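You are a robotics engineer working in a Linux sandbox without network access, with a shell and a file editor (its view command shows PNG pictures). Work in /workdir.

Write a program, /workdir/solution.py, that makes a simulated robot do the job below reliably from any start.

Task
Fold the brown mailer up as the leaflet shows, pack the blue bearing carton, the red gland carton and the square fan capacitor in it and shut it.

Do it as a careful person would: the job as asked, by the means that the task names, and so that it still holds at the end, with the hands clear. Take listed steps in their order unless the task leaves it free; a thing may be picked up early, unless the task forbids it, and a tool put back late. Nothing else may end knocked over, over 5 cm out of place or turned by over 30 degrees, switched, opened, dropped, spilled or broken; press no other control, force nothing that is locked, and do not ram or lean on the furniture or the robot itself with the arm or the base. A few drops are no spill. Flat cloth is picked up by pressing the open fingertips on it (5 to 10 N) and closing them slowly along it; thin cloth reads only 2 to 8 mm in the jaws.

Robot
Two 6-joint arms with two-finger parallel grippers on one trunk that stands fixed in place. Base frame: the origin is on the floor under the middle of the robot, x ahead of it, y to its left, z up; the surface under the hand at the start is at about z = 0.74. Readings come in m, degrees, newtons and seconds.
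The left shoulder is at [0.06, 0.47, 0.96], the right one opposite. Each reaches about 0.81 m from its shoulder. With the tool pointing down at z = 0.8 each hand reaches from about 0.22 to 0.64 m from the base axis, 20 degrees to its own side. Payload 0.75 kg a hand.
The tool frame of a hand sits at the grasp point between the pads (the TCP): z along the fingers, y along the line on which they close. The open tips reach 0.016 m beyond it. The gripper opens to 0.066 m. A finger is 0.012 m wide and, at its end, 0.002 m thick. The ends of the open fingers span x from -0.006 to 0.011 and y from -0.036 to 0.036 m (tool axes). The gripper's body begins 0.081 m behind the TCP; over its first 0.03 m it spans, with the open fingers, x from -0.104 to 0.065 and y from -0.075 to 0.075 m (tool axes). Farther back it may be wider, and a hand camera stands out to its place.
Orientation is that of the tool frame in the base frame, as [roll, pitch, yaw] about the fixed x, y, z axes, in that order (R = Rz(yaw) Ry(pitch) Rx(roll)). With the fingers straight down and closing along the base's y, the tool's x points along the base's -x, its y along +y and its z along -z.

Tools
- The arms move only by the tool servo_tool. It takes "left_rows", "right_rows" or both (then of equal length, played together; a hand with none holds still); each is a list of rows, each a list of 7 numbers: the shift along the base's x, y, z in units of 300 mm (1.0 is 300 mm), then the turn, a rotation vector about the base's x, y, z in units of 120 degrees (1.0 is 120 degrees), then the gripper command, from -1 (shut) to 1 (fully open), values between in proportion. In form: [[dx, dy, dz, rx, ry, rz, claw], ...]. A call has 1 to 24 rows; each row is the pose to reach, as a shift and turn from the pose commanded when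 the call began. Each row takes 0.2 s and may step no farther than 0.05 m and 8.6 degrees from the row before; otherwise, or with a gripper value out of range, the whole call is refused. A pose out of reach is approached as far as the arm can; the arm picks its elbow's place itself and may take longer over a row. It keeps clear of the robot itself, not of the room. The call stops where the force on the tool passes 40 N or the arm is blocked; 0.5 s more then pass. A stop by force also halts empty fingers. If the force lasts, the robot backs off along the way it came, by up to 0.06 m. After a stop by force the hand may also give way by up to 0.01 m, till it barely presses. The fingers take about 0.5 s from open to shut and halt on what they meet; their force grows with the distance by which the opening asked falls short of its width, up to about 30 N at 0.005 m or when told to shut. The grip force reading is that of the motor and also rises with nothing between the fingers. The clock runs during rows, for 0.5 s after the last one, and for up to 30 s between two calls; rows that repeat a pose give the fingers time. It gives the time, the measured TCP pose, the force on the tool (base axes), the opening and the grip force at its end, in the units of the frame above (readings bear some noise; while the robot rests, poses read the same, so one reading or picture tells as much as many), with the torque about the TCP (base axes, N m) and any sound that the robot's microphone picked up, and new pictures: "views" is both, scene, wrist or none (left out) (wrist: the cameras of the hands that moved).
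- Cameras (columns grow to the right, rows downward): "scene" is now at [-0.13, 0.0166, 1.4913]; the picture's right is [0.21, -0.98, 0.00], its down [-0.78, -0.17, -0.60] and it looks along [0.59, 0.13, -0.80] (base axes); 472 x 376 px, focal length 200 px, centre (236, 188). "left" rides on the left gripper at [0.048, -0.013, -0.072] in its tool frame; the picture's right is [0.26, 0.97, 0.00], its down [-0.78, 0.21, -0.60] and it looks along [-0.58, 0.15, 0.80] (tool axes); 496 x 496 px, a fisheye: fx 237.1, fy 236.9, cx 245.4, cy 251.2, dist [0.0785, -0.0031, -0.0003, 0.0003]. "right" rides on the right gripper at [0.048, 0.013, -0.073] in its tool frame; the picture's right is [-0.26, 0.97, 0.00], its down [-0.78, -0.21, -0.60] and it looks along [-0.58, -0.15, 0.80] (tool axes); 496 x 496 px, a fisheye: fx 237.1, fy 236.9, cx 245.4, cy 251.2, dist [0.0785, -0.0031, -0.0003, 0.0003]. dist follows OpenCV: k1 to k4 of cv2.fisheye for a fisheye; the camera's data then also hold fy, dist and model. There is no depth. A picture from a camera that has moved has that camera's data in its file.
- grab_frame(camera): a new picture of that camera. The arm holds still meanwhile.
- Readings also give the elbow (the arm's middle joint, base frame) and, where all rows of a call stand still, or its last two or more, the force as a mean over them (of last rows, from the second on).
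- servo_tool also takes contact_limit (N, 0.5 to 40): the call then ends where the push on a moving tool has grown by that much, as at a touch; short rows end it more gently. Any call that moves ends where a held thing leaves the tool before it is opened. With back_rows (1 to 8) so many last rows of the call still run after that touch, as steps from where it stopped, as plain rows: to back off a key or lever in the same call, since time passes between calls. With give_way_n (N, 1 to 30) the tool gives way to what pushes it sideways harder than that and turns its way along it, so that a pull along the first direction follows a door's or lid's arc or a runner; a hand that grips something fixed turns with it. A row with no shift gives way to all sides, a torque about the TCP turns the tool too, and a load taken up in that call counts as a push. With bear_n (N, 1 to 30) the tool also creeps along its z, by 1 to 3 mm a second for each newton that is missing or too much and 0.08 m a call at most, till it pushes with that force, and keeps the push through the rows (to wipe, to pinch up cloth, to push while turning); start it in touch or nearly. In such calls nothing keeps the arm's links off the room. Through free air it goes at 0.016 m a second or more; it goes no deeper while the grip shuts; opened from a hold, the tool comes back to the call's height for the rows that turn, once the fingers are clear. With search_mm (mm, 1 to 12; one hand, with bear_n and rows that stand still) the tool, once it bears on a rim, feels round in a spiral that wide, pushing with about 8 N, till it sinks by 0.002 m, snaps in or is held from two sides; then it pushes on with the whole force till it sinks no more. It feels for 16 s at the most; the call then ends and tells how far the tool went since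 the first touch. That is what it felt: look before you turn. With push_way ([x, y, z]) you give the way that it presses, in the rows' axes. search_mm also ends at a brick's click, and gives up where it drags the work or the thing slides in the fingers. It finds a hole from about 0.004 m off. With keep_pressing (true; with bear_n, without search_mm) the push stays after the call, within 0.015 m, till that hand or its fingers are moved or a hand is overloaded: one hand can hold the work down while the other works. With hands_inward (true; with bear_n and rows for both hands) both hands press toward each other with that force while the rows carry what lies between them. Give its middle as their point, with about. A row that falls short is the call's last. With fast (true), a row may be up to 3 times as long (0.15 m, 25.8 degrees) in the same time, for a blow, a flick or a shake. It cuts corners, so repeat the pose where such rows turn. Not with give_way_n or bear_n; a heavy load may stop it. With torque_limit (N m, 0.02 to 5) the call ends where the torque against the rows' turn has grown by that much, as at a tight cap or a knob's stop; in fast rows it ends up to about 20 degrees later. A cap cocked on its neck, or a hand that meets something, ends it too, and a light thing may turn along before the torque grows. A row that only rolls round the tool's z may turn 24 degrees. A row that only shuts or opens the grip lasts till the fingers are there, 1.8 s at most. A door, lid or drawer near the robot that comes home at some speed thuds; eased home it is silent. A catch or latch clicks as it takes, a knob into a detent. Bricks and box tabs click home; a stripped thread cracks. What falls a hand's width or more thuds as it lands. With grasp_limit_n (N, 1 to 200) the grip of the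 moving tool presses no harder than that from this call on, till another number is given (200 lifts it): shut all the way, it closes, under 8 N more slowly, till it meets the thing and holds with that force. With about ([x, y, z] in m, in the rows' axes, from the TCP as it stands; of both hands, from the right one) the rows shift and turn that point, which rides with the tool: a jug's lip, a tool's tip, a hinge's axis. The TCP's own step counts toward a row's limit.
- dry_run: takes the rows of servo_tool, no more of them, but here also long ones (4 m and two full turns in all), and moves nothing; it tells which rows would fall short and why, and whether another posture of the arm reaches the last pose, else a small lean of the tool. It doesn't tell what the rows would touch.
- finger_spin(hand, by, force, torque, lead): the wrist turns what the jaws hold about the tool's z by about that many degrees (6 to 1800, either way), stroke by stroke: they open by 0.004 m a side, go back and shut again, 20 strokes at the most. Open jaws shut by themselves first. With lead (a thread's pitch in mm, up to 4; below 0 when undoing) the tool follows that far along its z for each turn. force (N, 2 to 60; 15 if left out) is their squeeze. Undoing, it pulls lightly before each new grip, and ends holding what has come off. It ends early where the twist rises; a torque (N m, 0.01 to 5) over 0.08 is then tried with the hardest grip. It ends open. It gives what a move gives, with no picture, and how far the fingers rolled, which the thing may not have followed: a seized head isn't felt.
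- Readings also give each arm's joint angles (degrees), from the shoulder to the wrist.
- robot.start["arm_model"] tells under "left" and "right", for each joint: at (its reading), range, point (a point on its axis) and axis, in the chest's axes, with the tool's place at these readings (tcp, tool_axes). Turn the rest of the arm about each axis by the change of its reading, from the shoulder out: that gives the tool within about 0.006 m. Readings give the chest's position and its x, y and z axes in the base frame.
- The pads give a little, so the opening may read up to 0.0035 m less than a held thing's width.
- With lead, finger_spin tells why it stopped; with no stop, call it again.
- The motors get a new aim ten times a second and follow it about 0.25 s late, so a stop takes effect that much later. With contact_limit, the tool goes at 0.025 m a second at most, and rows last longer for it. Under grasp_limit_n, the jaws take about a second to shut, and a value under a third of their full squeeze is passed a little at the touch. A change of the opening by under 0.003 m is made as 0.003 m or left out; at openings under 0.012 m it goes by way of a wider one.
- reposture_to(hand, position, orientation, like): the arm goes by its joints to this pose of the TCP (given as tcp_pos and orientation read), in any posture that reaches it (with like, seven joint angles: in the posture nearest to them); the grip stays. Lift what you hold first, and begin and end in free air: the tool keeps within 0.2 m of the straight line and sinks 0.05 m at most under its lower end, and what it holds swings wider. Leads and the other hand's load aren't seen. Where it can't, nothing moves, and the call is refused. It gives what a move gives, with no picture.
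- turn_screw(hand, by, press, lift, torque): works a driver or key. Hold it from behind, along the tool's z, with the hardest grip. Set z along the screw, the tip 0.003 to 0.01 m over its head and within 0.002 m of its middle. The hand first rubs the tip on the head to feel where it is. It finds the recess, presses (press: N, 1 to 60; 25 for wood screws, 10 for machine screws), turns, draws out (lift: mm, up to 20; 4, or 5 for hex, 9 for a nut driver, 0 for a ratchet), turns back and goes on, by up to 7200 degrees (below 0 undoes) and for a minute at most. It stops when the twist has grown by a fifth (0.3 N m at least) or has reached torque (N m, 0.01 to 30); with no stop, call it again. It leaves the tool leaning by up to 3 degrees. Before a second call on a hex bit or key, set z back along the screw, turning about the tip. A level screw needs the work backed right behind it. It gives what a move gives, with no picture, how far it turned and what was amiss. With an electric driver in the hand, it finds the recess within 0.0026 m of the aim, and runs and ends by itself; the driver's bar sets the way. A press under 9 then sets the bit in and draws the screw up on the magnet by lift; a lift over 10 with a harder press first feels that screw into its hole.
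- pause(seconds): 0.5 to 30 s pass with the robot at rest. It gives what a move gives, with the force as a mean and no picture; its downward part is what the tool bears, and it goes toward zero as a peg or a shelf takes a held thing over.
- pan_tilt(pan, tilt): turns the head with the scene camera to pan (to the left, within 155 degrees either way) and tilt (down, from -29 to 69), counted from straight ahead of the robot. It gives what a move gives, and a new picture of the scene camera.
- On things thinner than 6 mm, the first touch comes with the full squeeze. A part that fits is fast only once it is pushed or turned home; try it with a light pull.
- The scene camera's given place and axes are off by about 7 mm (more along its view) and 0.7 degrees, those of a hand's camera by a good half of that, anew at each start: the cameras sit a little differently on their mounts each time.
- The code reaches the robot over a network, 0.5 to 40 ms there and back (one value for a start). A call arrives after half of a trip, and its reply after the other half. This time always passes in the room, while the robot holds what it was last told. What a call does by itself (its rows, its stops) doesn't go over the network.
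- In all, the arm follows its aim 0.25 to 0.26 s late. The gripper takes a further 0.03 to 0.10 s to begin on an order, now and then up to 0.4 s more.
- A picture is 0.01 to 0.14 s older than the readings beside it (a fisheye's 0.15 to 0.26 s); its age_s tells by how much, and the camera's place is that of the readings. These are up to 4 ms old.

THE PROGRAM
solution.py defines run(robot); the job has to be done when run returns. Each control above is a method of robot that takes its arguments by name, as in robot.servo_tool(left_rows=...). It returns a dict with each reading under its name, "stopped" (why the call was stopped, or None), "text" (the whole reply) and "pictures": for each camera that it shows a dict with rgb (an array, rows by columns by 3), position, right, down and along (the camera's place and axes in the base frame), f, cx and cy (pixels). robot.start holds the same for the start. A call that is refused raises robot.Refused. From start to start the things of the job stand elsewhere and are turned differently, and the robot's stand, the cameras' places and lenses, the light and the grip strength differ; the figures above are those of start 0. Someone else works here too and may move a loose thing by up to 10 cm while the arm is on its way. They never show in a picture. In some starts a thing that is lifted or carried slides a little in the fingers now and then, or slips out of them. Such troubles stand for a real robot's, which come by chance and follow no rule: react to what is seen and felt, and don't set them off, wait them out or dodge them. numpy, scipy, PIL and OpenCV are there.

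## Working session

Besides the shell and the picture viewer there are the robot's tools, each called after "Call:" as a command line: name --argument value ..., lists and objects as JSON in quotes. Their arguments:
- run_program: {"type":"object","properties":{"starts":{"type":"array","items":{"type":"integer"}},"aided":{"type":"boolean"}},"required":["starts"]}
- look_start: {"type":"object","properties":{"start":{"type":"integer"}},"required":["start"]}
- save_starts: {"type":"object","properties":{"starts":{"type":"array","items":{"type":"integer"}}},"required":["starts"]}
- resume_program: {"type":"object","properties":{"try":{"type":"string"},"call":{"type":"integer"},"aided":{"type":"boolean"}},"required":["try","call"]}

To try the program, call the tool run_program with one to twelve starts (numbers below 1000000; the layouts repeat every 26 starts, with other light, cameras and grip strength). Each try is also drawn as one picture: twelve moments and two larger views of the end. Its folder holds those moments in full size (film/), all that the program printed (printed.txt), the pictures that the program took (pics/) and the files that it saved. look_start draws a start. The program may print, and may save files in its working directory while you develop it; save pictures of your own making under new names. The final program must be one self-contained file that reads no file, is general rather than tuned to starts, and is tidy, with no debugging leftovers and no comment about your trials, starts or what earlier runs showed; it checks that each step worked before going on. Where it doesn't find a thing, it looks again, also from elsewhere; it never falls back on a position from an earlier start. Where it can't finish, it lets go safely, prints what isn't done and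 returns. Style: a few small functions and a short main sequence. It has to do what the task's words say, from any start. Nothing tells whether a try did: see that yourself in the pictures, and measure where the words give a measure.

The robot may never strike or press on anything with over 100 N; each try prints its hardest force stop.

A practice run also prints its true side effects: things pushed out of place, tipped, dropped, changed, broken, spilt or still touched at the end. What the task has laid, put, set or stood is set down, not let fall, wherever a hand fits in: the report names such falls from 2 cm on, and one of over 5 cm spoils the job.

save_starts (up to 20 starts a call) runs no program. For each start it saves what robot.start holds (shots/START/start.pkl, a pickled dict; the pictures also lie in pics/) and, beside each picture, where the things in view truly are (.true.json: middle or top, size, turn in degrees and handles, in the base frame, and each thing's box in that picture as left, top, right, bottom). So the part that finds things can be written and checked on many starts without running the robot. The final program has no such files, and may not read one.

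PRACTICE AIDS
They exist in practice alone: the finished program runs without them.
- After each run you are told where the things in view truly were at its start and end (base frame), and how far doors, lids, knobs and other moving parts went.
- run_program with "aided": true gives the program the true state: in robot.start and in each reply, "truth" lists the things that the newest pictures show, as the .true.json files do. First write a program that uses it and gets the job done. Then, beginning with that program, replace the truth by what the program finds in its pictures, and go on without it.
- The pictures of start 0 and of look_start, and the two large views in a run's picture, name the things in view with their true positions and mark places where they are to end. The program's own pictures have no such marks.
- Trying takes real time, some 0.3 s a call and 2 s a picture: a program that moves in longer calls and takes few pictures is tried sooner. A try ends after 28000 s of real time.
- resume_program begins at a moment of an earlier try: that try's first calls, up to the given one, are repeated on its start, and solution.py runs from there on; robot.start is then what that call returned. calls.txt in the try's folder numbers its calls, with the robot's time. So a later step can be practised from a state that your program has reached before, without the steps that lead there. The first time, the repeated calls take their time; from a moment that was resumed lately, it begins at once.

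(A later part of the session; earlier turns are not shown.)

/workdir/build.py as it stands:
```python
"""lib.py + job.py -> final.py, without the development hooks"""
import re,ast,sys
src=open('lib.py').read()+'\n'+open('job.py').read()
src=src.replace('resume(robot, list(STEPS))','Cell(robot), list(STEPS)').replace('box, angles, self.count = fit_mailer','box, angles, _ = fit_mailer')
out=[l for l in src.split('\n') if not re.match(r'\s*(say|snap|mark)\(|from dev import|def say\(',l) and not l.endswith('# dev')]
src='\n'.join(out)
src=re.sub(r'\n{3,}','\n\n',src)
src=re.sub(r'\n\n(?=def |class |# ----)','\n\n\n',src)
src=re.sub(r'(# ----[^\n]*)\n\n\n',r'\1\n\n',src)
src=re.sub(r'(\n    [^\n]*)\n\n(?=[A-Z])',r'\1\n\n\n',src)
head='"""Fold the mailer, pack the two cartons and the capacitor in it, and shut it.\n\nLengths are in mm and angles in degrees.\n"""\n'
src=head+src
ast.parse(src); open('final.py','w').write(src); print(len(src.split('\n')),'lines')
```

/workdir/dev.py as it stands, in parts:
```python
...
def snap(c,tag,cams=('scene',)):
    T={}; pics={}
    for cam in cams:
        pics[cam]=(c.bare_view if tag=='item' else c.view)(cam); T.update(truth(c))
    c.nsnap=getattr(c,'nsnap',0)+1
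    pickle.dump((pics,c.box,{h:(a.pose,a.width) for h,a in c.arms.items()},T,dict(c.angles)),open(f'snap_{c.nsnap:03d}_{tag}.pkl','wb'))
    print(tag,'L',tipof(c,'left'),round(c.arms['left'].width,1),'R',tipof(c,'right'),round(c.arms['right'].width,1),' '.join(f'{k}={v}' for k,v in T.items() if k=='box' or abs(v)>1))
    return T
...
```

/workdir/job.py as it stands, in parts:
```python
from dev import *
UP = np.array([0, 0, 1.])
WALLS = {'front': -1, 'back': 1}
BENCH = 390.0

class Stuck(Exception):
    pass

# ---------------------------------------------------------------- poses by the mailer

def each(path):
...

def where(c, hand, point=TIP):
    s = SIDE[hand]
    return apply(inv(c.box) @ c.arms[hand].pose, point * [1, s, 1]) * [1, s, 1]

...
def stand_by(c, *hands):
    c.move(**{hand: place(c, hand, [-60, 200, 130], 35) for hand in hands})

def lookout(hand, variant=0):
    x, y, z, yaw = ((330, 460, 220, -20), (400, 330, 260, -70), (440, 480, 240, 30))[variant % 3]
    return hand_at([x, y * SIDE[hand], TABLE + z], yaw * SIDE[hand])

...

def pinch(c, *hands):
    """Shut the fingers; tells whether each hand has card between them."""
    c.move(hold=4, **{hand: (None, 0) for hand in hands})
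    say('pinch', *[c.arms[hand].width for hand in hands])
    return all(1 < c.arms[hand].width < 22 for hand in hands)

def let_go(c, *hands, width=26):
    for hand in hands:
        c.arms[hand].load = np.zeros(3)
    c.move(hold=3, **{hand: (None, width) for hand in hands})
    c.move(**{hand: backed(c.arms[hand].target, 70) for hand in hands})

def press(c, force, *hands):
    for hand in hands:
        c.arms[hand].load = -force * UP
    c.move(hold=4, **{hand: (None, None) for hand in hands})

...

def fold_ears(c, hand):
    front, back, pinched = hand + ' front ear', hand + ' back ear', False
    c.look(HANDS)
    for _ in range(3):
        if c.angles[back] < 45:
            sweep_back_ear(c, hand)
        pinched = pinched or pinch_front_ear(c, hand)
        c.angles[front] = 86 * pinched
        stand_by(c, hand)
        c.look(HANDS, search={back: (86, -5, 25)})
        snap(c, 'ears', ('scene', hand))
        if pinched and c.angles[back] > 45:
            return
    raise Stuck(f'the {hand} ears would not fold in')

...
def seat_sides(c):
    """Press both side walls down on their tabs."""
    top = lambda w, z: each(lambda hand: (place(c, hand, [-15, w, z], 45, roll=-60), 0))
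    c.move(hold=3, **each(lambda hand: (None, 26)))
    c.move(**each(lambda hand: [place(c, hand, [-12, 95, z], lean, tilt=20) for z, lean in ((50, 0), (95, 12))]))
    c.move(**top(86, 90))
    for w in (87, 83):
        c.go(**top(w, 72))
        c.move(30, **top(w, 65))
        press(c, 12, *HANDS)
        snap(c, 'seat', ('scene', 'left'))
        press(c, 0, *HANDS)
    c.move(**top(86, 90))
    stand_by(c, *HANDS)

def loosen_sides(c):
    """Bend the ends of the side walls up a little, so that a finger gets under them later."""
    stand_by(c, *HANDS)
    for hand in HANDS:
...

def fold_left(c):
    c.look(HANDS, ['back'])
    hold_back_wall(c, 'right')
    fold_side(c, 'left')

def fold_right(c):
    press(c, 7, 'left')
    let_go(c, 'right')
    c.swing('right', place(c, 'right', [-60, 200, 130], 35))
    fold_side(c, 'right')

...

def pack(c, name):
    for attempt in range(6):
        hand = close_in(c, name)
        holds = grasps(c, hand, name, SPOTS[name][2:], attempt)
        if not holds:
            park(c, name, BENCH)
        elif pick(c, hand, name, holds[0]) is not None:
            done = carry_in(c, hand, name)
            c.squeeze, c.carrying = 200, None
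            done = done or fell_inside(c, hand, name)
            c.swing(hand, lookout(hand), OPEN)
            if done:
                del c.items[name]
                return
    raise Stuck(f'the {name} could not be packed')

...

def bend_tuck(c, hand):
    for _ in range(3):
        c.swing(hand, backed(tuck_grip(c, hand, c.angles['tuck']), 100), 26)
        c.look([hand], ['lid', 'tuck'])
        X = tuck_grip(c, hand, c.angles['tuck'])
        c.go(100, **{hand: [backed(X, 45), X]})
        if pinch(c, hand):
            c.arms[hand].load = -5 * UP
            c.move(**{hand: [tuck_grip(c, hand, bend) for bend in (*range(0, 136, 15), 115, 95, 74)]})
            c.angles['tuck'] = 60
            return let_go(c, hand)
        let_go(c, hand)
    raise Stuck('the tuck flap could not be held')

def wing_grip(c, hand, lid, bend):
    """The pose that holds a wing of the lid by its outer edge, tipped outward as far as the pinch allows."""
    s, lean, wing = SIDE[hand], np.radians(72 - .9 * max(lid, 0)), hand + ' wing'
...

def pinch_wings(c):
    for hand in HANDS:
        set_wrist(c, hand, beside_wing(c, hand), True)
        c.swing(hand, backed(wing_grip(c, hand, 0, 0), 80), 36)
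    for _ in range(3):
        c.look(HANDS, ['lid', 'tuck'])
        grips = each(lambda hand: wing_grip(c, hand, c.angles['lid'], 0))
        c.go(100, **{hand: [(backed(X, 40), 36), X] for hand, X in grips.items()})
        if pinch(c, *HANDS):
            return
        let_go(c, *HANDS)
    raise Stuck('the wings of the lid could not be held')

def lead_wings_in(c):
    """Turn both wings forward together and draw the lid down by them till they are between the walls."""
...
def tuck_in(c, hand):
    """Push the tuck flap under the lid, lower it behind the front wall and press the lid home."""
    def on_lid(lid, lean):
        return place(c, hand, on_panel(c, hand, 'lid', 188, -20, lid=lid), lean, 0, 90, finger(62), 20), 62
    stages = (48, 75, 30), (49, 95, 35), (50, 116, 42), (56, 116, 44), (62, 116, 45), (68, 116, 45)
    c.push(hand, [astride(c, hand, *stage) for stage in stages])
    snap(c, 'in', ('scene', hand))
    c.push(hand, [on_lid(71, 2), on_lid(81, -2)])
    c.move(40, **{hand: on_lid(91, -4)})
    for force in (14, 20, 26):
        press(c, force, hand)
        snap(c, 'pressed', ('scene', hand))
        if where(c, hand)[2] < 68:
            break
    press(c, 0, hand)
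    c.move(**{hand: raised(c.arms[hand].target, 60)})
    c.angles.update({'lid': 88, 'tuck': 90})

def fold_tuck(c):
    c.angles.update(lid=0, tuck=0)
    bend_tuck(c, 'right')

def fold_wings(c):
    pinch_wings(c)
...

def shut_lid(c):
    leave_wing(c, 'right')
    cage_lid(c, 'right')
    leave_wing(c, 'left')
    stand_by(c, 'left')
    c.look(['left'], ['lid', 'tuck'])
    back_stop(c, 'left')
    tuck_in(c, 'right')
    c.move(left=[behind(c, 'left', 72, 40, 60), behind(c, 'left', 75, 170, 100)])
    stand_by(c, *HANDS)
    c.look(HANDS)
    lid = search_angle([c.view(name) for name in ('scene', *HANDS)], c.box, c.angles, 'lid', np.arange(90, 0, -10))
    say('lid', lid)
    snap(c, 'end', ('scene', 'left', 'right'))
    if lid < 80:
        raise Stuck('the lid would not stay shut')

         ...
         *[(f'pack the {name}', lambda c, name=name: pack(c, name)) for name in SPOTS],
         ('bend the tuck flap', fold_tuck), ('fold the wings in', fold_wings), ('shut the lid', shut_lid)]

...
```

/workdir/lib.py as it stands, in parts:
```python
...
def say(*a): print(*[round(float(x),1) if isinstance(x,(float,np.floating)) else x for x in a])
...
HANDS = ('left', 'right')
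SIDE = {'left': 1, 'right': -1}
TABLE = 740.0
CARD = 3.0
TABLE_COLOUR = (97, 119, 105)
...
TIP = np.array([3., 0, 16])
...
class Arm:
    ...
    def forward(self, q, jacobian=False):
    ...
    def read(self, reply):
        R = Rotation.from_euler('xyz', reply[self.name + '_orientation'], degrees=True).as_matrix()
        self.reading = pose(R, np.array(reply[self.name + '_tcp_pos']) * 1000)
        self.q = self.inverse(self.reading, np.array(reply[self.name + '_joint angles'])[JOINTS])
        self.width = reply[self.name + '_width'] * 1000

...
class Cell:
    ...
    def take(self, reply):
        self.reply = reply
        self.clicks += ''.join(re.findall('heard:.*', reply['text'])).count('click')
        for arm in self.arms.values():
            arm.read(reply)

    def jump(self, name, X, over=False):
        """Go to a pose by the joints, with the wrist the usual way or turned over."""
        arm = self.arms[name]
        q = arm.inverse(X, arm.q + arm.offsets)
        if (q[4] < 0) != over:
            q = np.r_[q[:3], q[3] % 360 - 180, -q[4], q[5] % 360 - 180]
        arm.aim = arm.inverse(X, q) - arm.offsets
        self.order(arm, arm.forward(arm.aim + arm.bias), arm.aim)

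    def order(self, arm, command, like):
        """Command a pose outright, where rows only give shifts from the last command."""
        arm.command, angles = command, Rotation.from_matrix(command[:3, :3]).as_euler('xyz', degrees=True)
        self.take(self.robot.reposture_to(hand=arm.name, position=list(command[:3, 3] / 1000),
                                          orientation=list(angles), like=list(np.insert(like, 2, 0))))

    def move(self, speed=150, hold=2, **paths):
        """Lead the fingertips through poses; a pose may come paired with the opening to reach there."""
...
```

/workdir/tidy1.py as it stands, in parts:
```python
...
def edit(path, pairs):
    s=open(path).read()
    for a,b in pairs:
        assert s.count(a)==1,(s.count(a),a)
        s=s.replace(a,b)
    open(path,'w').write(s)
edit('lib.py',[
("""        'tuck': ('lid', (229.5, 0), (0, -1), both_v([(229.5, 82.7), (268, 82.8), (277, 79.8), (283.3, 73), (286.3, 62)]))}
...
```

```bash
cd /workdir && cat > tidy2.py <<'E'
exec(open('tidy1.py').read().split("edit('lib.py'")[0])
edit('job.py',[
('''def pinch(c, *hands):
    """Shut the fingers; tells whether each hand has card between them."""
    c.move(hold=4, **{hand: (None, 0) for hand in hands})
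    say('pinch', *[c.arms[hand].width for hand in hands])
    return all(1 < c.arms[hand].width < 22 for hand in hands)
''','''def holds_card(c, *hands):
    say('pinch', *[c.arms[hand].width for hand in hands])
    return all(.8 < c.arms[hand].width < 22 for hand in hands)

def pinch(c, *hands):
    """Shut the fingers; tells whether each hand has card between them."""
    c.move(hold=4, **{hand: (None, 0) for hand in hands})
    return holds_card(c, *hands)
'''),
('''        snap(c, 'seat', ('scene', 'left'))
        press(c, 0, *HANDS)
    c.move(**top(86, 90))
    stand_by(c, *HANDS)
''','''        snap(c, 'seat', ('scene', 'left'))
        seated = all(56 < where(c, hand)[2] < 72 for hand in HANDS)
        press(c, 0, *HANDS)
    c.move(**top(86, 90))
    stand_by(c, *HANDS)
    if not seated:
        raise Stuck('the side walls do not stand as they should')
'''),
('''def bend_tuck(c, hand):
    for _ in range(3):
''','''def bend_tuck(c, hand='right'):
    """Bend the tuck flap just so far that its spring will later hold the lid shut."""
    c.angles.update(lid=0, tuck=0)
    for _ in range(3):
'''),
('''            c.angles['tuck'] = 60
            return let_go(c, hand)
        let_go(c, hand)
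    raise Stuck('the tuck flap could not be held')
''','''            c.angles['tuck'] = 60
        bent = holds_card(c, hand)
        let_go(c, hand)
        if bent:
            return
    raise Stuck('the tuck flap could not be held')
'''),
('''def fold_tuck(c):
    c.angles.update(lid=0, tuck=0)
    bend_tuck(c, 'right')

''',''),
("('bend the tuck flap', fold_tuck)","('bend the tuck flap', bend_tuck)"),
('''    pinch_wings(c)
    lead_wings_in(c)
''','''    pinch_wings(c)
    lead_wings_in(c)
    if not holds_card(c, *HANDS):
        raise Stuck('a wing of the lid slipped from the fingers')
'''),
('''    """Push the tuck flap under the lid, lower it behind the front wall and press the lid home."""
''','''    """Push the tuck flap under the lid, lower it behind the front wall and press the lid; tells whether it went home."""
'''),
('''        if where(c, hand)[2] < 68:
            break
''','''        height = where(c, hand)[2]
        if height < 68:
            break
'''),
('''    c.angles.update({'lid': 88, 'tuck': 90})
''','''    c.angles.update({'lid': 88, 'tuck': 90})
    return height < 71
'''),
("    tuck_in(c, 'right')\n","    home = tuck_in(c, 'right')\n"),
("    if lid < 80:\n","    if lid < 80 or not home:\n"),
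("def shut_lid(c):\n",'def shut_lid(c):\n    """The right hand takes over the lid and shuts it, while the left one keeps the mailer from sliding."""\n'),
("def fold_left(c):\n",'def fold_left(c):\n    """The right hand holds the back wall upright meanwhile."""\n'),
("def fold_right(c):\n",'def fold_right(c):\n    """The left hand holds the mailer down by its finished side meanwhile."""\n'),
("def fold_ears(c, hand):\n",'def fold_ears(c, hand):\n    """Fold in both ears on one side."""\n'),
("def pack(c, name):\n",'def pack(c, name):\n    """Take an item and lay it in the mailer; one that can\'t be held well where it lies is moved first."""\n'),
("def press(c, force, *hands):\n",'def press(c, force, *hands):\n    """Bear down with about this force from now on."""\n'),
("def lookout(hand, variant=0):\n",'def lookout(hand, variant=0):\n    """A pose high over the hand\'s own side of the table, clear of the work."""\n'),
("def where(c, hand, point=TIP):\n",'def where(c, hand, point=TIP):\n    """Where a point of the hand is, by the axes of `place`."""\n'),
("class Stuck(Exception):\n    pass\n",'class Stuck(Exception):\n    """A step did not work, even when tried again."""\n'),
])
s=open('job.py').read().replace("lower it behind the front wall and press the lid; tells whether it went home.","lower it behind the front wall and press; tells whether the lid went home.")
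open('job.py','w').write(s)
s=open('lib.py').read()
s=s.replace("TABLE = 740.0\n","WALLS = {'front': -1, 'back': 1}\nUP = np.array([0, 0, 1.])\nTABLE = 740.0\nBENCH = 390.0\n")
open('lib.py','w').write(s)
s=open('job.py').read()
s=s.replace("UP = np.array([0, 0, 1.])\nWALLS = {'front': -1, 'back': 1}\nBENCH = 390.0\n","")
s=s.replace('''class Stuck(Exception):
    """A step did not work, even when tried again."""

# ---------------------------------------------------------------- poses by the mailer
''','''# ---------------------------------------------------------------- poses and moves by the mailer

class Stuck(Exception):
    """A step did not work, even when tried again."""
''')
open('job.py','w').write(s)
E
python3 tidy2.py && python3 build.py && awk 'length>120 {print FILENAME":"FNR": "length": "$0}' final.py; sed -n 1,40p final.py; tail -45 final.py; RUN=063_start20 python3 fake.py s2 | grep -v "^  \|jump"
```

```text
1555 lines
"""Fold the mailer, pack the two cartons and the capacitor in it, and shut it.

Lengths are in mm and angles in degrees.
"""
import re

import cv2
import numpy as np
from scipy.optimize import least_squares
from scipy.spatial.transform import Rotation

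inv = np.linalg.inv
norm = np.linalg.norm
HANDS = ('left', 'right')
SIDE = {'left': 1, 'right': -1}
WALLS = {'front': -1, 'back': 1}
UP = np.array([0, 0, 1.])
TABLE = 740.0
BENCH = 390.0
CARD = 3.0
TABLE_COLOUR = (97, 119, 105)
# Colour, length, width and height of what is packed.
ITEMS = {'square fan capacitor': ('black', 47, 30, 17),
         'blue bearing carton': ('blue', 46, 46, 16),
         'red gland carton': ('red', 42, 42, 18)}


# ---------------------------------------------------------------- rigid motions (mm, degrees)

def turn(vector):
    return cv2.Rodrigues(np.radians(np.asarray(vector, float)))[0]


def turn_of(R):
    return Rotation.from_matrix(R[:3, :3]).as_rotvec(degrees=True)


def pose(R=np.eye(3), p=(0, 0, 0)):
    T = np.eye(4)
    T[:3, :3], T[:3, 3] = R, p
def shut_lid(c):
    """The right hand takes over the lid and shuts it, while the left one keeps the mailer from sliding."""
    leave_wing(c, 'right')
    cage_lid(c, 'right')
    leave_wing(c, 'left')
    stand_by(c, 'left')
    c.look(['left'], ['lid', 'tuck'])
    back_stop(c, 'left')
    home = tuck_in(c, 'right')
    c.move(left=[behind(c, 'left', 72, 40, 60), behind(c, 'left', 75, 170, 100)])
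    stand_by(c, *HANDS)
    c.look(HANDS)
    lid = search_angle([c.view(name) for name in ('scene', *HANDS)], c.box, c.angles, 'lid', np.arange(90, 0, -10))
    if lid < 80 or not home:
        raise Stuck('the lid would not stay shut')


# ---------------------------------------------------------------- the job

def stand_clear(c):
    """Set down what is carried, open both hands, draw them back along the fingers and take them up out of the way."""
    if c.carrying:
        c.move(40, **{c.carrying: at_height(c.arms[c.carrying].target, 22)})
    c.squeeze, c.carrying = 200, None
    let_go(c, *HANDS, width=OPEN)
    c.move(**each(lambda hand: at_height(c.arms[hand].target, 170)))


STEPS = [('find the mailer', find_blank), ('make room', make_room), ('loosen the side walls', loosen_sides),
         ('raise the back wall', fold_back), ('raise the front wall', fold_front),
         ('fold the left side', fold_left), ('fold the right side', fold_right), ('seat the side walls', finish_tray),
         *[(f'pack the {name}', lambda c, name=name: pack(c, name)) for name in SPOTS],
         ('bend the tuck flap', bend_tuck), ('fold the wings in', fold_wings), ('shut the lid', shut_lid)]


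def run(robot):
    c, steps = Cell(robot), list(STEPS)
    try:
        while steps:
            steps[0][1](c)
            steps.pop(0)
        withdraw(c)
    except (Stuck, robot.Refused) as trouble:
        print(f'Stopped because {trouble}. Not done:', ', '.join(name for name, _ in steps))
        stand_clear(c)
MARK s3 17
MARK s4 79
MARK s5 186
MARK s6 221
MARK s7 256
MARK s8 265
MARK s9 290
MARK s10 314
MARK s11 342
MARK s12 358
MARK s13 387
MARK s14 430
```

```bash
cd /workdir && cat > tidy3.py <<'E'
exec(open('tidy1.py').read().split("edit('lib.py'")[0])
edit('lib.py',[
('''        self.order(arm, arm.forward(arm.aim + arm.bias), arm.aim)
''','''        if not self.order(arm, arm.forward(arm.aim + arm.bias), arm.aim):
            raise Stuck(f'the {name} arm found no way to its next pose')
'''),
('''        """Command a pose outright, where rows only give shifts from the last command."""
        arm.command, angles = command, Rotation.from_matrix(command[:3, :3]).as_euler('xyz', degrees=True)
        self.take(self.robot.reposture_to(hand=arm.name, position=list(command[:3, 3] / 1000),
                                          orientation=list(angles), like=list(np.insert(like, 2, 0))))
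''','''        """Command a pose outright, where rows only give shifts from the last command; False if it is refused."""
        arm.command, angles = command, Rotation.from_matrix(command[:3, :3]).as_euler('xyz', degrees=True)
        try:
            self.take(self.robot.reposture_to(hand=arm.name, position=list(command[:3, 3] / 1000),
                                              orientation=list(angles), like=list(np.insert(like, 2, 0))))
        except self.robot.Refused:
            arm.command = arm.reading
            return False
        return True
'''),
('''

# ---------------------------------------------------------------- rigid''','''

class Stuck(Exception):
    """A step did not work, even when tried again."""

# ---------------------------------------------------------------- rigid'''),
])
edit('job.py',[
('''class Stuck(Exception):
    """A step did not work, even when tried again."""

''',''),
("except (Stuck, robot.Refused) as trouble:","except (Stuck, ValueError, robot.Refused) as trouble:"),
])
E
python3 tidy3.py && python3 build.py && RUN=063_start20 UNTIL=4 python3 fake.py s2 | grep -v "^  \|jump"; cp final.py solution.py && python3 -c "
import solution; print(solution.run)" && grep -n "say\|snap\|dev\b\|print" solution.py
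```

```text
1561 lines
MARK s3 17
MARK s4 79
<function run at 0x7f5271119da0>
1559:        print(f'Stopped because {trouble}. Not done:', ', '.join(name for name, _ in steps))
```

Call:
run_program --starts '[26,27,28,29,30,31]'

```text
start 26: the program ran to its end; ended at 1256 s after 774 calls; force stops 0; side effects: none; picture: runs/064_start26/film.png
truly, at the start (base frame, m): brown mailer middle [0.3, 0.111, 0.741], turned -76.0 degrees; blue bearing carton middle [0.286, 0.407, 0.748], turned 1.0 degrees; brown mailer inside top [0.304, 0.112, 0.743], turned -76.0 degrees; red gland carton middle [0.512, 0.418, 0.749], turned -34.0 degrees; square fan capacitor middle [0.392, -0.282, 0.748], turned 19.0 degrees; brown mailer right wall top middle [0.341, -0.049, 0.741], turned to 0.0 degrees (shut 90.0, open 0.0); brown mailer right outer wall middle [0.332, -0.015, 0.741], turned to -0.0 degrees (shut 90.0, open 0.0); brown mailer right inner wall middle [0.349, -0.082, 0.741], turned to 0.0 degrees (shut 90.0, open 0.0); brown mailer right back ear middle [0.414, 0.016, 0.741], turned to 0.0 degrees (shut 90.0, open 0.0); brown mailer right front ear middle [0.246, -0.026, 0.741], turned to -0.0 degrees (shut 90.0, open 0.0); brown mailer right lid wing middle [0.497, 0.048, 0.741], turned to 0.0 degrees (shut 90.0, open 0.0); brown mailer back wall middle [0.385, 0.133, 0.741], turned to -0.0 degrees (shut 90.0, open 0.0); brown mailer front wall middle [0.215, 0.09, 0.741], turned to 0.0 degrees (shut 90.0, open 0.0); brown mailer left inner wall middle [0.251, 0.304, 0.741], turned to 0.0 degrees (shut 90.0, open 0.0); brown mailer left lid wing middle [0.442, 0.261, 0.741], turned to 0.0 degrees (shut 90.0, open 0.0); brown mailer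 left back ear middle [0.354, 0.249, 0.741], turned to 0.0 degrees (shut 90.0, open 0.0)
truly, at the end (base frame, m): blue motor stator middle [0.388, -0.79, 0.765], turned -90.0 degrees; brown mailer left wall top middle [0.417, 0.104, 0.805], turned to 82.9 degrees (shut 90.0, open 0.0); brown mailer left outer wall middle [0.417, 0.107, 0.773], turned to 89.6 degrees (shut 90.0, open 0.0); brown mailer left inner wall middle [0.417, 0.1, 0.774], turned to 96.5 degrees (shut 90.0, open 0.0); brown mailer left lid wing middle [0.417, 0.096, 0.779], turned to 89.0 degrees (shut 90.0, open 0.0); brown mailer right wall top middle [0.407, -0.086, 0.805], turned to 84.3 degrees (shut 90.0, open 0.0); brown mailer right outer wall middle [0.407, -0.089, 0.773], turned to 89.6 degrees (shut 90.0, open 0.0); brown mailer right inner wall middle [0.407, -0.082, 0.774], turned to 95.1 degrees (shut 90.0, open 0.0)
truly, parts that move: brown mailer right wall top turns from 90 (shut) to 0 (open) degrees: 0 at the start, -0.4 to 98.7 on the way, 84.3 at the end; brown mailer right outer wall turns from 90 (shut) to 0 (open) degrees: -0 at the start, -0.4 to 90.5 on the way, 89.6 at the end; brown mailer right inner wall turns from 90 (shut) to 0 (open) degrees: 0 at the start, 0 to 110.9 on the way, 95.1 at the end; brown mailer right back ear turns from 90 (shut) to 0 (open) degrees: 0 at the start, -39.3 to 166 on the way, 89.5 at the end; brown mailer right front ear turns from 90 (shut) to 0 (open) degrees: -0 at the start, -75.3 to 172 on the way, 89.5 at the end; brown mailer right lid wing turns from 90 (shut) to 0 (open) degrees: 0 at the start, -9.5 to 95.5 on the way, 89 at the end; brown mailer back wall turns from 90 (shut) to 0 (open) degrees: -0 at the start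, -0.2 to 150.2 on the way, 91.1 at the end; brown mailer front wall turns from 90 (shut) to 0 (open) degrees: 0 at the start, -0.1 to 161.2 on the way, 89.2 at the end

start 27: the program ran to its end; ended at 1338 s after 841 calls; force stops 0; side effects: none; picture: runs/064_start27/film.png
truly, at the start (base frame, m): brown mailer middle [0.354, -0.069, 0.741], turned -81.0 degrees; blue bearing carton middle [0.52, 0.152, 0.748], turned 26.0 degrees; brown mailer inside top [0.358, -0.069, 0.743], turned -81.0 degrees; red gland carton middle [0.573, 0.282, 0.749], turned 67.0 degrees; square fan capacitor middle [0.471, -0.39, 0.748], turned 141.0 degrees; brown mailer right outer wall middle [0.375, -0.198, 0.741], turned to -0.0 degrees (shut 90.0, open 0.0); brown mailer right wall top middle [0.381, -0.232, 0.741], turned to 0.0 degrees (shut 90.0, open 0.0); brown mailer right inner wall middle [0.386, -0.266, 0.741], turned to 0.0 degrees (shut 90.0, open 0.0); brown mailer right front ear middle [0.288, -0.202, 0.741], turned to -0.0 degrees (shut 90.0, open 0.0); brown mailer right back ear middle [0.459, -0.174, 0.741], turned to 0.0 degrees (shut 90.0, open 0.0); brown mailer front wall middle [0.267, -0.084, 0.741], turned to 0.0 degrees (shut 90.0, open 0.0); brown mailer back wall middle [0.441, -0.055, 0.741], turned to -0.0 degrees (shut 90.0, open 0.0); brown mailer left wall top middle [0.327, 0.093, 0.741], turned to 0.0 degrees (shut 90.0, open 0.0); brown mailer left outer wall middle [0.332, 0.059, 0.741], turned to -0.0 degrees (shut 90.0, open 0.0); brown mailer left front ear middle [0.249, 0.035, 0.741], turned to -0.0 degrees (shut 90.0, open 0.0); brown mailer left inner wall middle [0.321, 0.127, 0.741], turned to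 0.0 degrees (shut 90.0, open 0.0)
truly, at the end (base frame, m): brown mailer left wall top middle [0.419, 0.099, 0.805], turned to 89.0 degrees (shut 90.0, open 0.0); brown mailer right wall top middle [0.409, -0.091, 0.804], turned to 92.2 degrees (shut 90.0, open 0.0); brown mailer left outer wall middle [0.419, 0.102, 0.773], turned to 89.6 degrees (shut 90.0, open 0.0); brown mailer left lid wing middle [0.419, 0.091, 0.779], turned to 89.0 degrees (shut 90.0, open 0.0); brown mailer right outer wall middle [0.409, -0.095, 0.773], turned to 89.6 degrees (shut 90.0, open 0.0); brown mailer right inner wall middle [0.409, -0.087, 0.773], turned to 87.2 degrees (shut 90.0, open 0.0)
truly, parts that move: brown mailer right outer wall turns from 90 (shut) to 0 (open) degrees: -0 at the start, -0.2 to 90.5 on the way, 89.6 at the end; brown mailer right wall top turns from 90 (shut) to 0 (open) degrees: 0 at the start, -0.2 to 99.3 on the way, 92.2 at the end; brown mailer right inner wall turns from 90 (shut) to 0 (open) degrees: 0 at the start, 0 to 111.1 on the way, 87.2 at the end; brown mailer right front ear turns from 90 (shut) to 0 (open) degrees: -0 at the start, -75.2 to 172 on the way, 89.5 at the end; brown mailer right back ear turns from 90 (shut) to 0 (open) degrees: 0 at the start, -34.1 to 170.8 on the way, 89.5 at the end; brown mailer front wall turns from 90 (shut) to 0 (open) degrees: 0 at the start, 0 to 161.4 on the way, 89.2 at the end; brown mailer back wall turns from 90 (shut) to 0 (open) degrees: -0 at the start, -0.2 to 149.6 on the way, 91.2 at the end; brown mailer left wall top turns from 90 (shut) to 0 (open) degrees: 0 at the start, -0.6 to 98.9 on the way, 89 at the end

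start 28: the program ran to its end; ended at 558 s after 401 calls; force stops 0; side effects: none; picture: runs/064_start28/film.png
truly, at the start (base frame, m): brown mailer middle [0.265, 0.025, 0.741], turned -108.0 degrees; blue bearing carton middle [0.446, 0.383, 0.748], turned -71.0 degrees; brown mailer inside top [0.269, 0.024, 0.743], turned -108.0 degrees; red gland carton middle [0.489, 0.257, 0.749], turned -172.0 degrees; square fan capacitor middle [0.387, -0.239, 0.748], turned -104.0 degrees; brown mailer left inner wall middle [0.328, 0.214, 0.741], turned to 0.0 degrees (shut 90.0, open 0.0); brown mailer left wall top middle [0.317, 0.181, 0.741], turned to 0.0 degrees (shut 90.0, open 0.0); brown mailer left back ear middle [0.385, 0.112, 0.741], turned to 0.0 degrees (shut 90.0, open 0.0); brown mailer left outer wall middle [0.306, 0.148, 0.741], turned to -0.0 degrees (shut 90.0, open 0.0); brown mailer right back ear middle [0.31, -0.116, 0.741], turned to 0.0 degrees (shut 90.0, open 0.0); brown mailer right outer wall middle [0.224, -0.098, 0.741], turned to -0.0 degrees (shut 90.0, open 0.0); brown mailer left lid wing middle [0.466, 0.075, 0.741], turned to 0.0 degrees (shut 90.0, open 0.0); brown mailer back wall middle [0.349, -0.003, 0.741], turned to -0.0 degrees (shut 90.0, open 0.0); brown mailer right wall top middle [0.213, -0.132, 0.741], turned to 0.0 degrees (shut 90.0, open 0.0); brown mailer right inner wall middle [0.203, -0.164, 0.741], turned to 0.0 degrees (shut 90.0, open 0.0); brown mailer right lid wing middle [0.397, -0.135, 0.741], turned to 0.0 degrees (shut 90.0, open 0.0)
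truly, at the end (base frame, m): brown mailer middle [0.396, -0.013, 0.741], turned -91.0 degrees; blue bearing carton middle [0.412, 0.435, 0.748], turned -70.0 degrees; brown mailer inside top [0.4, -0.013, 0.743], turned -91.0 degrees; red gland carton middle [0.331, 0.438, 0.749], turned -171.0 degrees; square fan capacitor middle [0.408, -0.447, 0.748], turned -99.0 degrees; brown mailer right front ear middle [0.327, -0.132, 0.77], turned to -15.5 degrees (shut 90.0, open 0.0); brown mailer right inner wall middle [0.395, -0.211, 0.751], turned to 15.7 degrees (shut 90.0, open 0.0); brown mailer right wall top middle [0.395, -0.178, 0.742], turned to 0.3 degrees (shut 90.0, open 0.0); brown mailer right lid wing middle [0.494, -0.125, 0.852], turned to 1.3 degrees (shut 90.0, open 0.0); brown mailer right outer wall middle [0.395, -0.143, 0.742], turned to 0.4 degrees (shut 90.0, open 0.0); brown mailer right back ear middle [0.464, -0.134, 0.769], turned to -3.7 degrees (shut 90.0, open 0.0); brown mailer front wall middle [0.335, -0.013, 0.772], turned to 80.3 degrees (shut 90.0, open 0.0); brown mailer lid middle [0.496, -0.014, 0.852], turned to -0.0 degrees (shut 90.0, open 0.0); brown mailer left inner wall middle [0.398, 0.185, 0.749], turned to 14.1 degrees (shut 90.0, open 0.0); brown mailer tuck flap middle [0.525, -0.015, 0.929], turned to -0.0 degrees (shut 90.0, open 0.0); brown mailer back wall middle [0.464, -0.014, 0.771], turned to 68.8 degrees (shut 90.0, open 0.0)
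truly, parts that move: brown mailer left inner wall turns from 90 (shut) to 0 (open) degrees: 0 at the start, 0 to 39.6 on the way, 14.1 at the end; brown mailer left wall top turns from 90 (shut) to 0 (open) degrees: 0 at the start, 0 to 6.2 on the way, 0.4 at the end; brown mailer left back ear turns from 90 (shut) to 0 (open) degrees: 0 at the start, -37.4 to 48.1 on the way, -5.5 at the end; brown mailer left outer wall turns from 90 (shut) to 0 (open) degrees: -0 at the start, -0.2 to 3.3 on the way, 0.1 at the end; brown mailer right back ear turns from 90 (shut) to 0 (open) degrees: 0 at the start, -33.3 to 44.1 on the way, -3.7 at the end; brown mailer right outer wall turns from 90 (shut) to 0 (open) degrees: -0 at the start, -0.2 to 2.1 on the way, 0.4 at the end; brown mailer left lid wing turns from 90 (shut) to 0 (open) degrees: 0 at the start, 0 to 0.2 on the way, 0.2 at the end; brown mailer back wall turns from 90 (shut) to 0 (open) degrees: -0 at the start, -0.1 to 150.1 on the way, 68.8 at the end
Stopped because the left arm found no way to its next pose. Not done: raise the front wall, fold the left side, fold the right side, seat the side walls, pack the blue bearing carton, pack the red gland carton, pack the square fan capacitor, bend the tuck flap, fold the wings in, shut the lid

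start 29: the program ran to its end; ended at 1210 s after 755 calls; force stops 0; side effects: none; picture: runs/064_start29/film.png
truly, at the start (base frame, m): brown mailer middle [0.31, 0.064, 0.741], turned -115.0 degrees; blue bearing carton middle [0.408, 0.561, 0.748], turned 2.0 degrees; brown mailer inside top [0.314, 0.063, 0.743], turned -115.0 degrees; red gland carton middle [0.365, 0.384, 0.749], turned -91.0 degrees; square fan capacitor middle [0.384, -0.225, 0.748], turned 117.0 degrees; brown mailer back wall middle [0.39, 0.028, 0.741], turned to -0.0 degrees (shut 90.0, open 0.0); brown mailer right back ear middle [0.339, -0.081, 0.741], turned to 0.0 degrees (shut 90.0, open 0.0); brown mailer right outer wall middle [0.256, -0.054, 0.741], turned to -0.0 degrees (shut 90.0, open 0.0); brown mailer lid middle [0.469, -0.008, 0.741], turned to -0.0 degrees (shut 90.0, open 0.0); brown mailer right lid wing middle [0.423, -0.109, 0.741], turned to 0.0 degrees (shut 90.0, open 0.0); brown mailer right wall top middle [0.241, -0.086, 0.741], turned to 0.0 degrees (shut 90.0, open 0.0); brown mailer right inner wall middle [0.227, -0.117, 0.741], turned to 0.0 degrees (shut 90.0, open 0.0); brown mailer front wall middle [0.23, 0.101, 0.741], turned to 0.0 degrees (shut 90.0, open 0.0); brown mailer right front ear middle [0.181, -0.009, 0.741], turned to -0.0 degrees (shut 90.0, open 0.0); brown mailer left back ear middle [0.439, 0.137, 0.741], turned to 0.0 degrees (shut 90.0, open 0.0); brown mailer tuck flap middle [0.544, -0.043, 0.741], turned to -0.0 degrees (shut 90.0, open 0.0)
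truly, at the end (base frame, m): blue motor stator middle [0.338, -0.69, 0.765], turned -90.0 degrees; drive end shield middle [0.265, -0.78, 0.779], turned -90.0 degrees; brown mailer left wall top middle [0.415, 0.109, 0.805], turned to 89.2 degrees (shut 90.0, open 0.0); brown mailer left outer wall middle [0.415, 0.112, 0.773], turned to 89.6 degrees (shut 90.0, open 0.0); brown mailer right wall top middle [0.411, -0.082, 0.805], turned to 89.8 degrees (shut 90.0, open 0.0); brown mailer left lid wing middle [0.416, 0.101, 0.779], turned to 89.0 degrees (shut 90.0, open 0.0); little yellow capacitor middle [0.445, -0.81, 0.762], turned -90.0 degrees; brown mailer right outer wall middle [0.411, -0.085, 0.773], turned to 89.6 degrees (shut 90.0, open 0.0); brown mailer right inner wall middle [0.411, -0.078, 0.774], turned to 89.6 degrees (shut 90.0, open 0.0)
truly, parts that move: brown mailer back wall turns from 90 (shut) to 0 (open) degrees: -0 at the start, -0.1 to 149.6 on the way, 91.1 at the end; brown mailer right back ear turns from 90 (shut) to 0 (open) degrees: 0 at the start, -35.7 to 169.3 on the way, 89.5 at the end; brown mailer right outer wall turns from 90 (shut) to 0 (open) degrees: -0 at the start, -0.3 to 90.5 on the way, 89.6 at the end; brown mailer lid turns from 90 (shut) to 0 (open) degrees: -0 at the start, -1.5 to 91.3 on the way, 91.3 at the end; brown mailer right lid wing turns from 90 (shut) to 0 (open) degrees: 0 at the start, -1.4 to 94.5 on the way, 89 at the end; brown mailer right wall top turns from 90 (shut) to 0 (open) degrees: 0 at the start, -0.1 to 99.4 on the way, 89.8 at the end; brown mailer right inner wall turns from 90 (shut) to 0 (open) degrees: 0 at the start, 0 to 107.5 on the way, 89.6 at the end; brown mailer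 front wall turns from 90 (shut) to 0 (open) degrees: 0 at the start, -0.1 to 161.6 on the way, 89.3 at the end

start 30: the program ran to its end; ended at 1286 s after 798 calls; force stops 0; side effects: none; picture: runs/064_start30/film.png
truly, at the start (base frame, m): brown mailer middle [0.329, -0.042, 0.741], turned -128.0 degrees; blue bearing carton middle [0.478, 0.204, 0.748], turned -144.0 degrees; brown mailer inside top [0.332, -0.044, 0.743], turned -128.0 degrees; red gland carton middle [0.473, 0.348, 0.749], turned -106.0 degrees; square fan capacitor middle [0.329, -0.332, 0.748], turned -66.0 degrees; brown mailer right back ear middle [0.322, -0.189, 0.741], turned to 0.0 degrees (shut 90.0, open 0.0); brown mailer right lid wing middle [0.397, -0.237, 0.741], turned to 0.0 degrees (shut 90.0, open 0.0); brown mailer back wall middle [0.398, -0.096, 0.741], turned to -0.0 degrees (shut 90.0, open 0.0); brown mailer lid middle [0.465, -0.15, 0.741], turned to -0.0 degrees (shut 90.0, open 0.0); brown mailer right outer wall middle [0.248, -0.144, 0.741], turned to -0.0 degrees (shut 90.0, open 0.0); brown mailer right wall top middle [0.226, -0.171, 0.741], turned to 0.0 degrees (shut 90.0, open 0.0); brown mailer tuck flap middle [0.53, -0.201, 0.741], turned to -0.0 degrees (shut 90.0, open 0.0); brown mailer right inner wall middle [0.205, -0.198, 0.741], turned to 0.0 degrees (shut 90.0, open 0.0); brown mailer left lid wing middle [0.534, -0.064, 0.741], turned to 0.0 degrees (shut 90.0, open 0.0); brown mailer left back ear middle [0.471, -0.001, 0.741], turned to 0.0 degrees (shut 90.0, open 0.0); brown mailer right front ear middle [0.186, -0.082, 0.741], turned to -0.0 degrees (shut 90.0, open 0.0)
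truly, at the end (base frame, m): brown mailer left wall top middle [0.419, 0.103, 0.805], turned to 88.4 degrees (shut 90.0, open 0.0); brown mailer left outer wall middle [0.419, 0.106, 0.773], turned to 89.6 degrees (shut 90.0, open 0.0); brown mailer right wall top middle [0.412, -0.087, 0.805], turned to 84.3 degrees (shut 90.0, open 0.0); brown mailer left lid wing middle [0.42, 0.095, 0.779], turned to 89.0 degrees (shut 90.0, open 0.0); brown mailer right outer wall middle [0.412, -0.09, 0.773], turned to 89.6 degrees (shut 90.0, open 0.0); brown mailer right inner wall middle [0.413, -0.083, 0.774], turned to 95.0 degrees (shut 90.0, open 0.0); blue motor stator middle [0.388, -0.84, 0.765], turned -90.0 degrees
truly, parts that move: brown mailer right back ear turns from 90 (shut) to 0 (open) degrees: 0 at the start, -41.4 to 170 on the way, 89.5 at the end; brown mailer right lid wing turns from 90 (shut) to 0 (open) degrees: 0 at the start, -7.6 to 94.2 on the way, 89 at the end; brown mailer back wall turns from 90 (shut) to 0 (open) degrees: -0 at the start, -0.2 to 149.8 on the way, 91.1 at the end; brown mailer lid turns from 90 (shut) to 0 (open) degrees: -0 at the start, -0.6 to 91.3 on the way, 91.3 at the end; brown mailer right outer wall turns from 90 (shut) to 0 (open) degrees: -0 at the start, -0.5 to 90.5 on the way, 89.6 at the end; brown mailer right wall top turns from 90 (shut) to 0 (open) degrees: 0 at the start, -0.1 to 98.7 on the way, 84.3 at the end; brown mailer tuck flap turns from 90 (shut) to 0 (open) degrees: -0 at the start, -0 to 123.4 on the way, 88.3 at the end; brown mailer right inner wall turns from 90 (shut) to 0 (open) degrees: 0 at the start, 0 to 110 on the way, 95 at the end

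start 31: the program ran to its end; ended at 1281 s after 816 calls; force stops 0; side effects: none; picture: runs/064_start31/film.png
truly, at the start (base frame, m): brown mailer middle [0.273, 0.075, 0.741], turned -61.0 degrees; blue bearing carton middle [0.296, 0.473, 0.748], turned -33.0 degrees; brown mailer inside top [0.277, 0.077, 0.743], turned -61.0 degrees; red gland carton middle [0.332, 0.367, 0.749], turned -158.0 degrees; square fan capacitor middle [0.226, -0.236, 0.748], turned -53.0 degrees; brown mailer right outer wall middle [0.336, -0.039, 0.741], turned to -0.0 degrees (shut 90.0, open 0.0); brown mailer right front ear middle [0.255, -0.072, 0.741], turned to -0.0 degrees (shut 90.0, open 0.0); brown mailer right wall top middle [0.353, -0.069, 0.741], turned to 0.0 degrees (shut 90.0, open 0.0); brown mailer front wall middle [0.196, 0.033, 0.741], turned to 0.0 degrees (shut 90.0, open 0.0); brown mailer right back ear middle [0.407, 0.012, 0.741], turned to 0.0 degrees (shut 90.0, open 0.0); brown mailer right inner wall middle [0.369, -0.099, 0.741], turned to 0.0 degrees (shut 90.0, open 0.0); brown mailer back wall middle [0.35, 0.118, 0.741], turned to -0.0 degrees (shut 90.0, open 0.0); brown mailer right lid wing middle [0.48, 0.063, 0.741], turned to 0.0 degrees (shut 90.0, open 0.0); brown mailer left outer wall middle [0.21, 0.189, 0.741], turned to -0.0 degrees (shut 90.0, open 0.0); brown mailer left front ear middle [0.139, 0.138, 0.741], turned to -0.0 degrees (shut 90.0, open 0.0); brown mailer lid middle [0.426, 0.16, 0.741], turned to -0.0 degrees (shut 90.0, open 0.0)
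truly, at the end (base frame, m): blue motor stator middle [0.338, -0.74, 0.765], turned -90.0 degrees; brown mailer left wall top middle [0.418, 0.107, 0.804], turned to 93.5 degrees (shut 90.0, open 0.0); brown mailer left outer wall middle [0.418, 0.11, 0.773], turned to 89.6 degrees (shut 90.0, open 0.0); brown mailer right wall top middle [0.418, -0.084, 0.805], turned to 90.0 degrees (shut 90.0, open 0.0); brown mailer left lid wing middle [0.419, 0.099, 0.779], turned to 89.0 degrees (shut 90.0, open 0.0); brown mailer right outer wall middle [0.418, -0.087, 0.773], turned to 89.6 degrees (shut 90.0, open 0.0); brown mailer right inner wall middle [0.418, -0.08, 0.774], turned to 89.4 degrees (shut 90.0, open 0.0); drive end shield middle [0.265, -0.83, 0.779], turned -90.0 degrees
truly, parts that move: brown mailer right outer wall turns from 90 (shut) to 0 (open) degrees: -0 at the start, -0.2 to 90.4 on the way, 89.6 at the end; brown mailer right front ear turns from 90 (shut) to 0 (open) degrees: -0 at the start, -76 to 172 on the way, 89.5 at the end; brown mailer right wall top turns from 90 (shut) to 0 (open) degrees: 0 at the start, -3.1 to 99.5 on the way, 90 at the end; brown mailer front wall turns from 90 (shut) to 0 (open) degrees: 0 at the start, -0.2 to 161.5 on the way, 89.4 at the end; brown mailer right back ear turns from 90 (shut) to 0 (open) degrees: 0 at the start, -33 to 171.3 on the way, 89.5 at the end; brown mailer right inner wall turns from 90 (shut) to 0 (open) degrees: 0 at the start, 0 to 109.7 on the way, 89.4 at the end; brown mailer back wall turns from 90 (shut) to 0 (open) degrees: -0 at the start, -0.1 to 150.1 on the way, 91 at the end; brown mailer right lid wing turns from 90 (shut) to 0 (open) degrees: 0 at the start, -3.9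 to 91.8 on the way, 89 at the end
```

```bash
cd /workdir; tail -22 runs/064_start28/calls.txt; ls runs/064_start28 runs/064_start28/film; ls runs/064_start28/pics | tail -5; cat runs/064_start28/printed.txt
```

```text
379 515.8 s servo_tool
380 516.9 s servo_tool
381 519.1 s servo_tool
382 520.9 s servo_tool
383 523.1 s servo_tool
384 528.5 s servo_tool
385 532.7 s servo_tool
386 536.5 s servo_tool
387 538.2 s servo_tool
388 539.8 s servo_tool
389 539.8 s grab_frame
390 539.8 s grab_frame
391 539.9 s grab_frame
392 542.5 s servo_tool
393 543.7 s servo_tool
394 544.8 s servo_tool
395 545.9 s servo_tool
396 551.3 s servo_tool
397 553.0 s servo_tool
398 554.8 s servo_tool
399 556.4 s servo_tool
400 557.9 s servo_tool
runs/064_start28:
calls.txt
film
film.png
pics
printed.txt
solution.py

runs/064_start28/film:
00_0s.png
01_27s.png
02_52s.png
03_95s.png
04_146s.png
05_203s.png
06_281s.png
07_313s.png
08_385s.png
09_446s.png
10_488s.png
11_558s.png
423_scene.png
424_left.json
424_left.png
425_right.json
425_right.png
Stopped because the left arm found no way to its next pose. Not done: raise the front wall, fold the left side, fold the right side, seat the side walls, pack the blue bearing carton, pack the red gland carton, pack the square fan capacitor, bend the tuck flap, fold the wings in, shut the lid
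```

View /workdir/runs/064_start28/film.png

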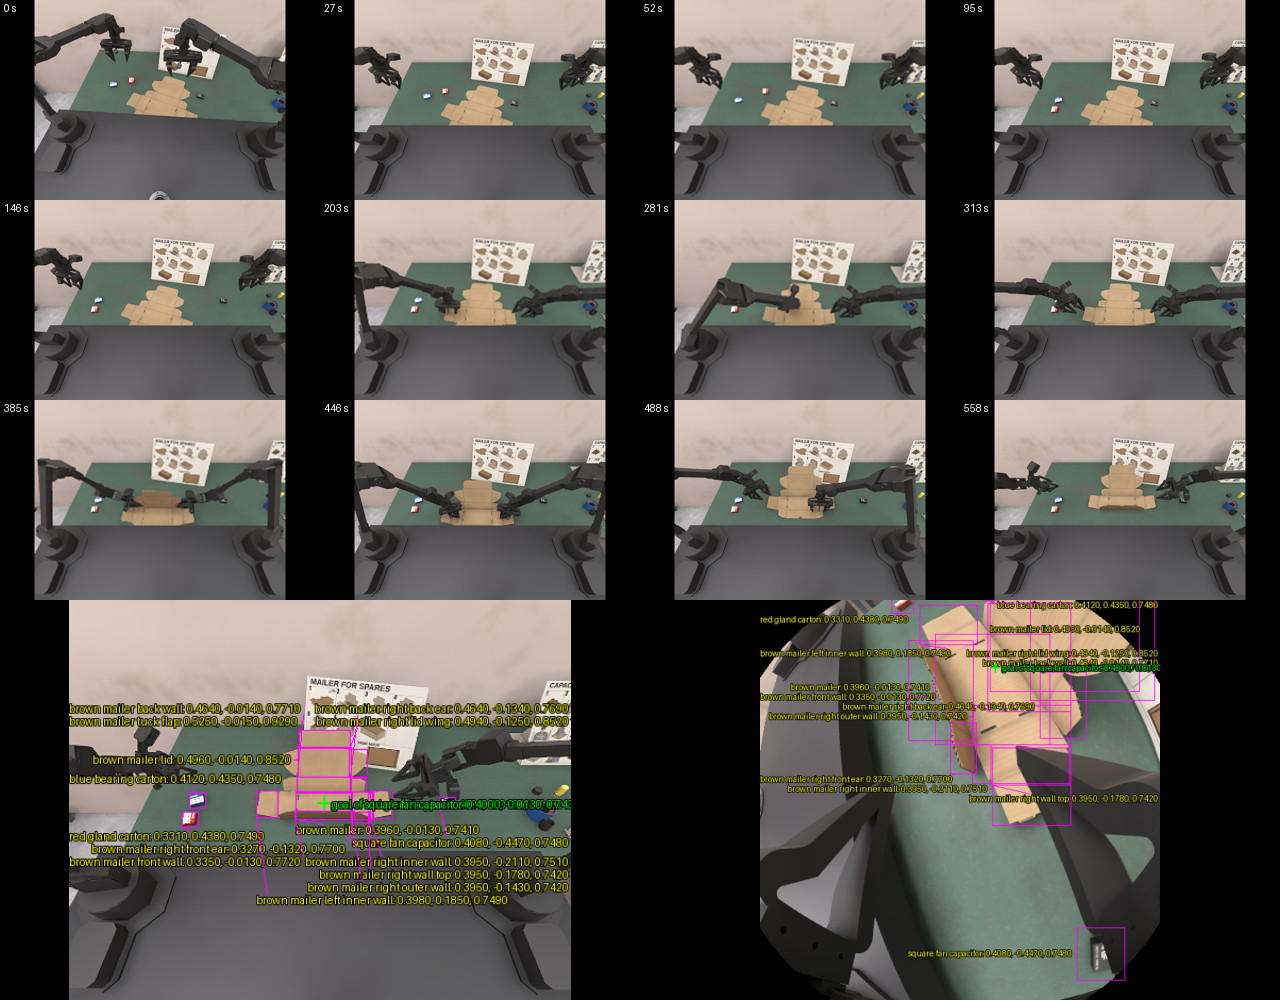

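```bash
cd /workdir && cat > solution.py <<'E'
import numpy as np
def run(robot):
    r=robot.start
    show=lambda r:print(r['t'],r['left_joint angles'],r['left_tcp_pos'],r['left_orientation'],'R',r['right_joint angles'])
    show(r)
    P,O=r['left_tcp_pos'],r['left_orientation']
    def flip(tag,dz=0,dlike=0):
        nonlocal r
        q=np.array(r['left_joint angles'])
        like=np.r_[q[:4],q[4]%360-180,-q[5],q[6]%360-180]+dlike
        try:
            r=robot.reposture_to(hand='left',position=[P[0],P[1],P[2]+dz],orientation=list(O),like=list(like)); print(tag,'ok'); show(r); return True
        except robot.Refused as e:
            print(tag,'refused',e,like.round()); return False
    for k,(dz,dl) in enumerate([(0,0),(0,0),(0,0),(.002,0),(.005,0),(-.005,0),(.01,0),(-.01,0),(0,0),(0,0),(.02,0),(-.02,0)]):
        flip(f'{k} dz {dz}',dz,dl)
E
```

```text
(no output)
```

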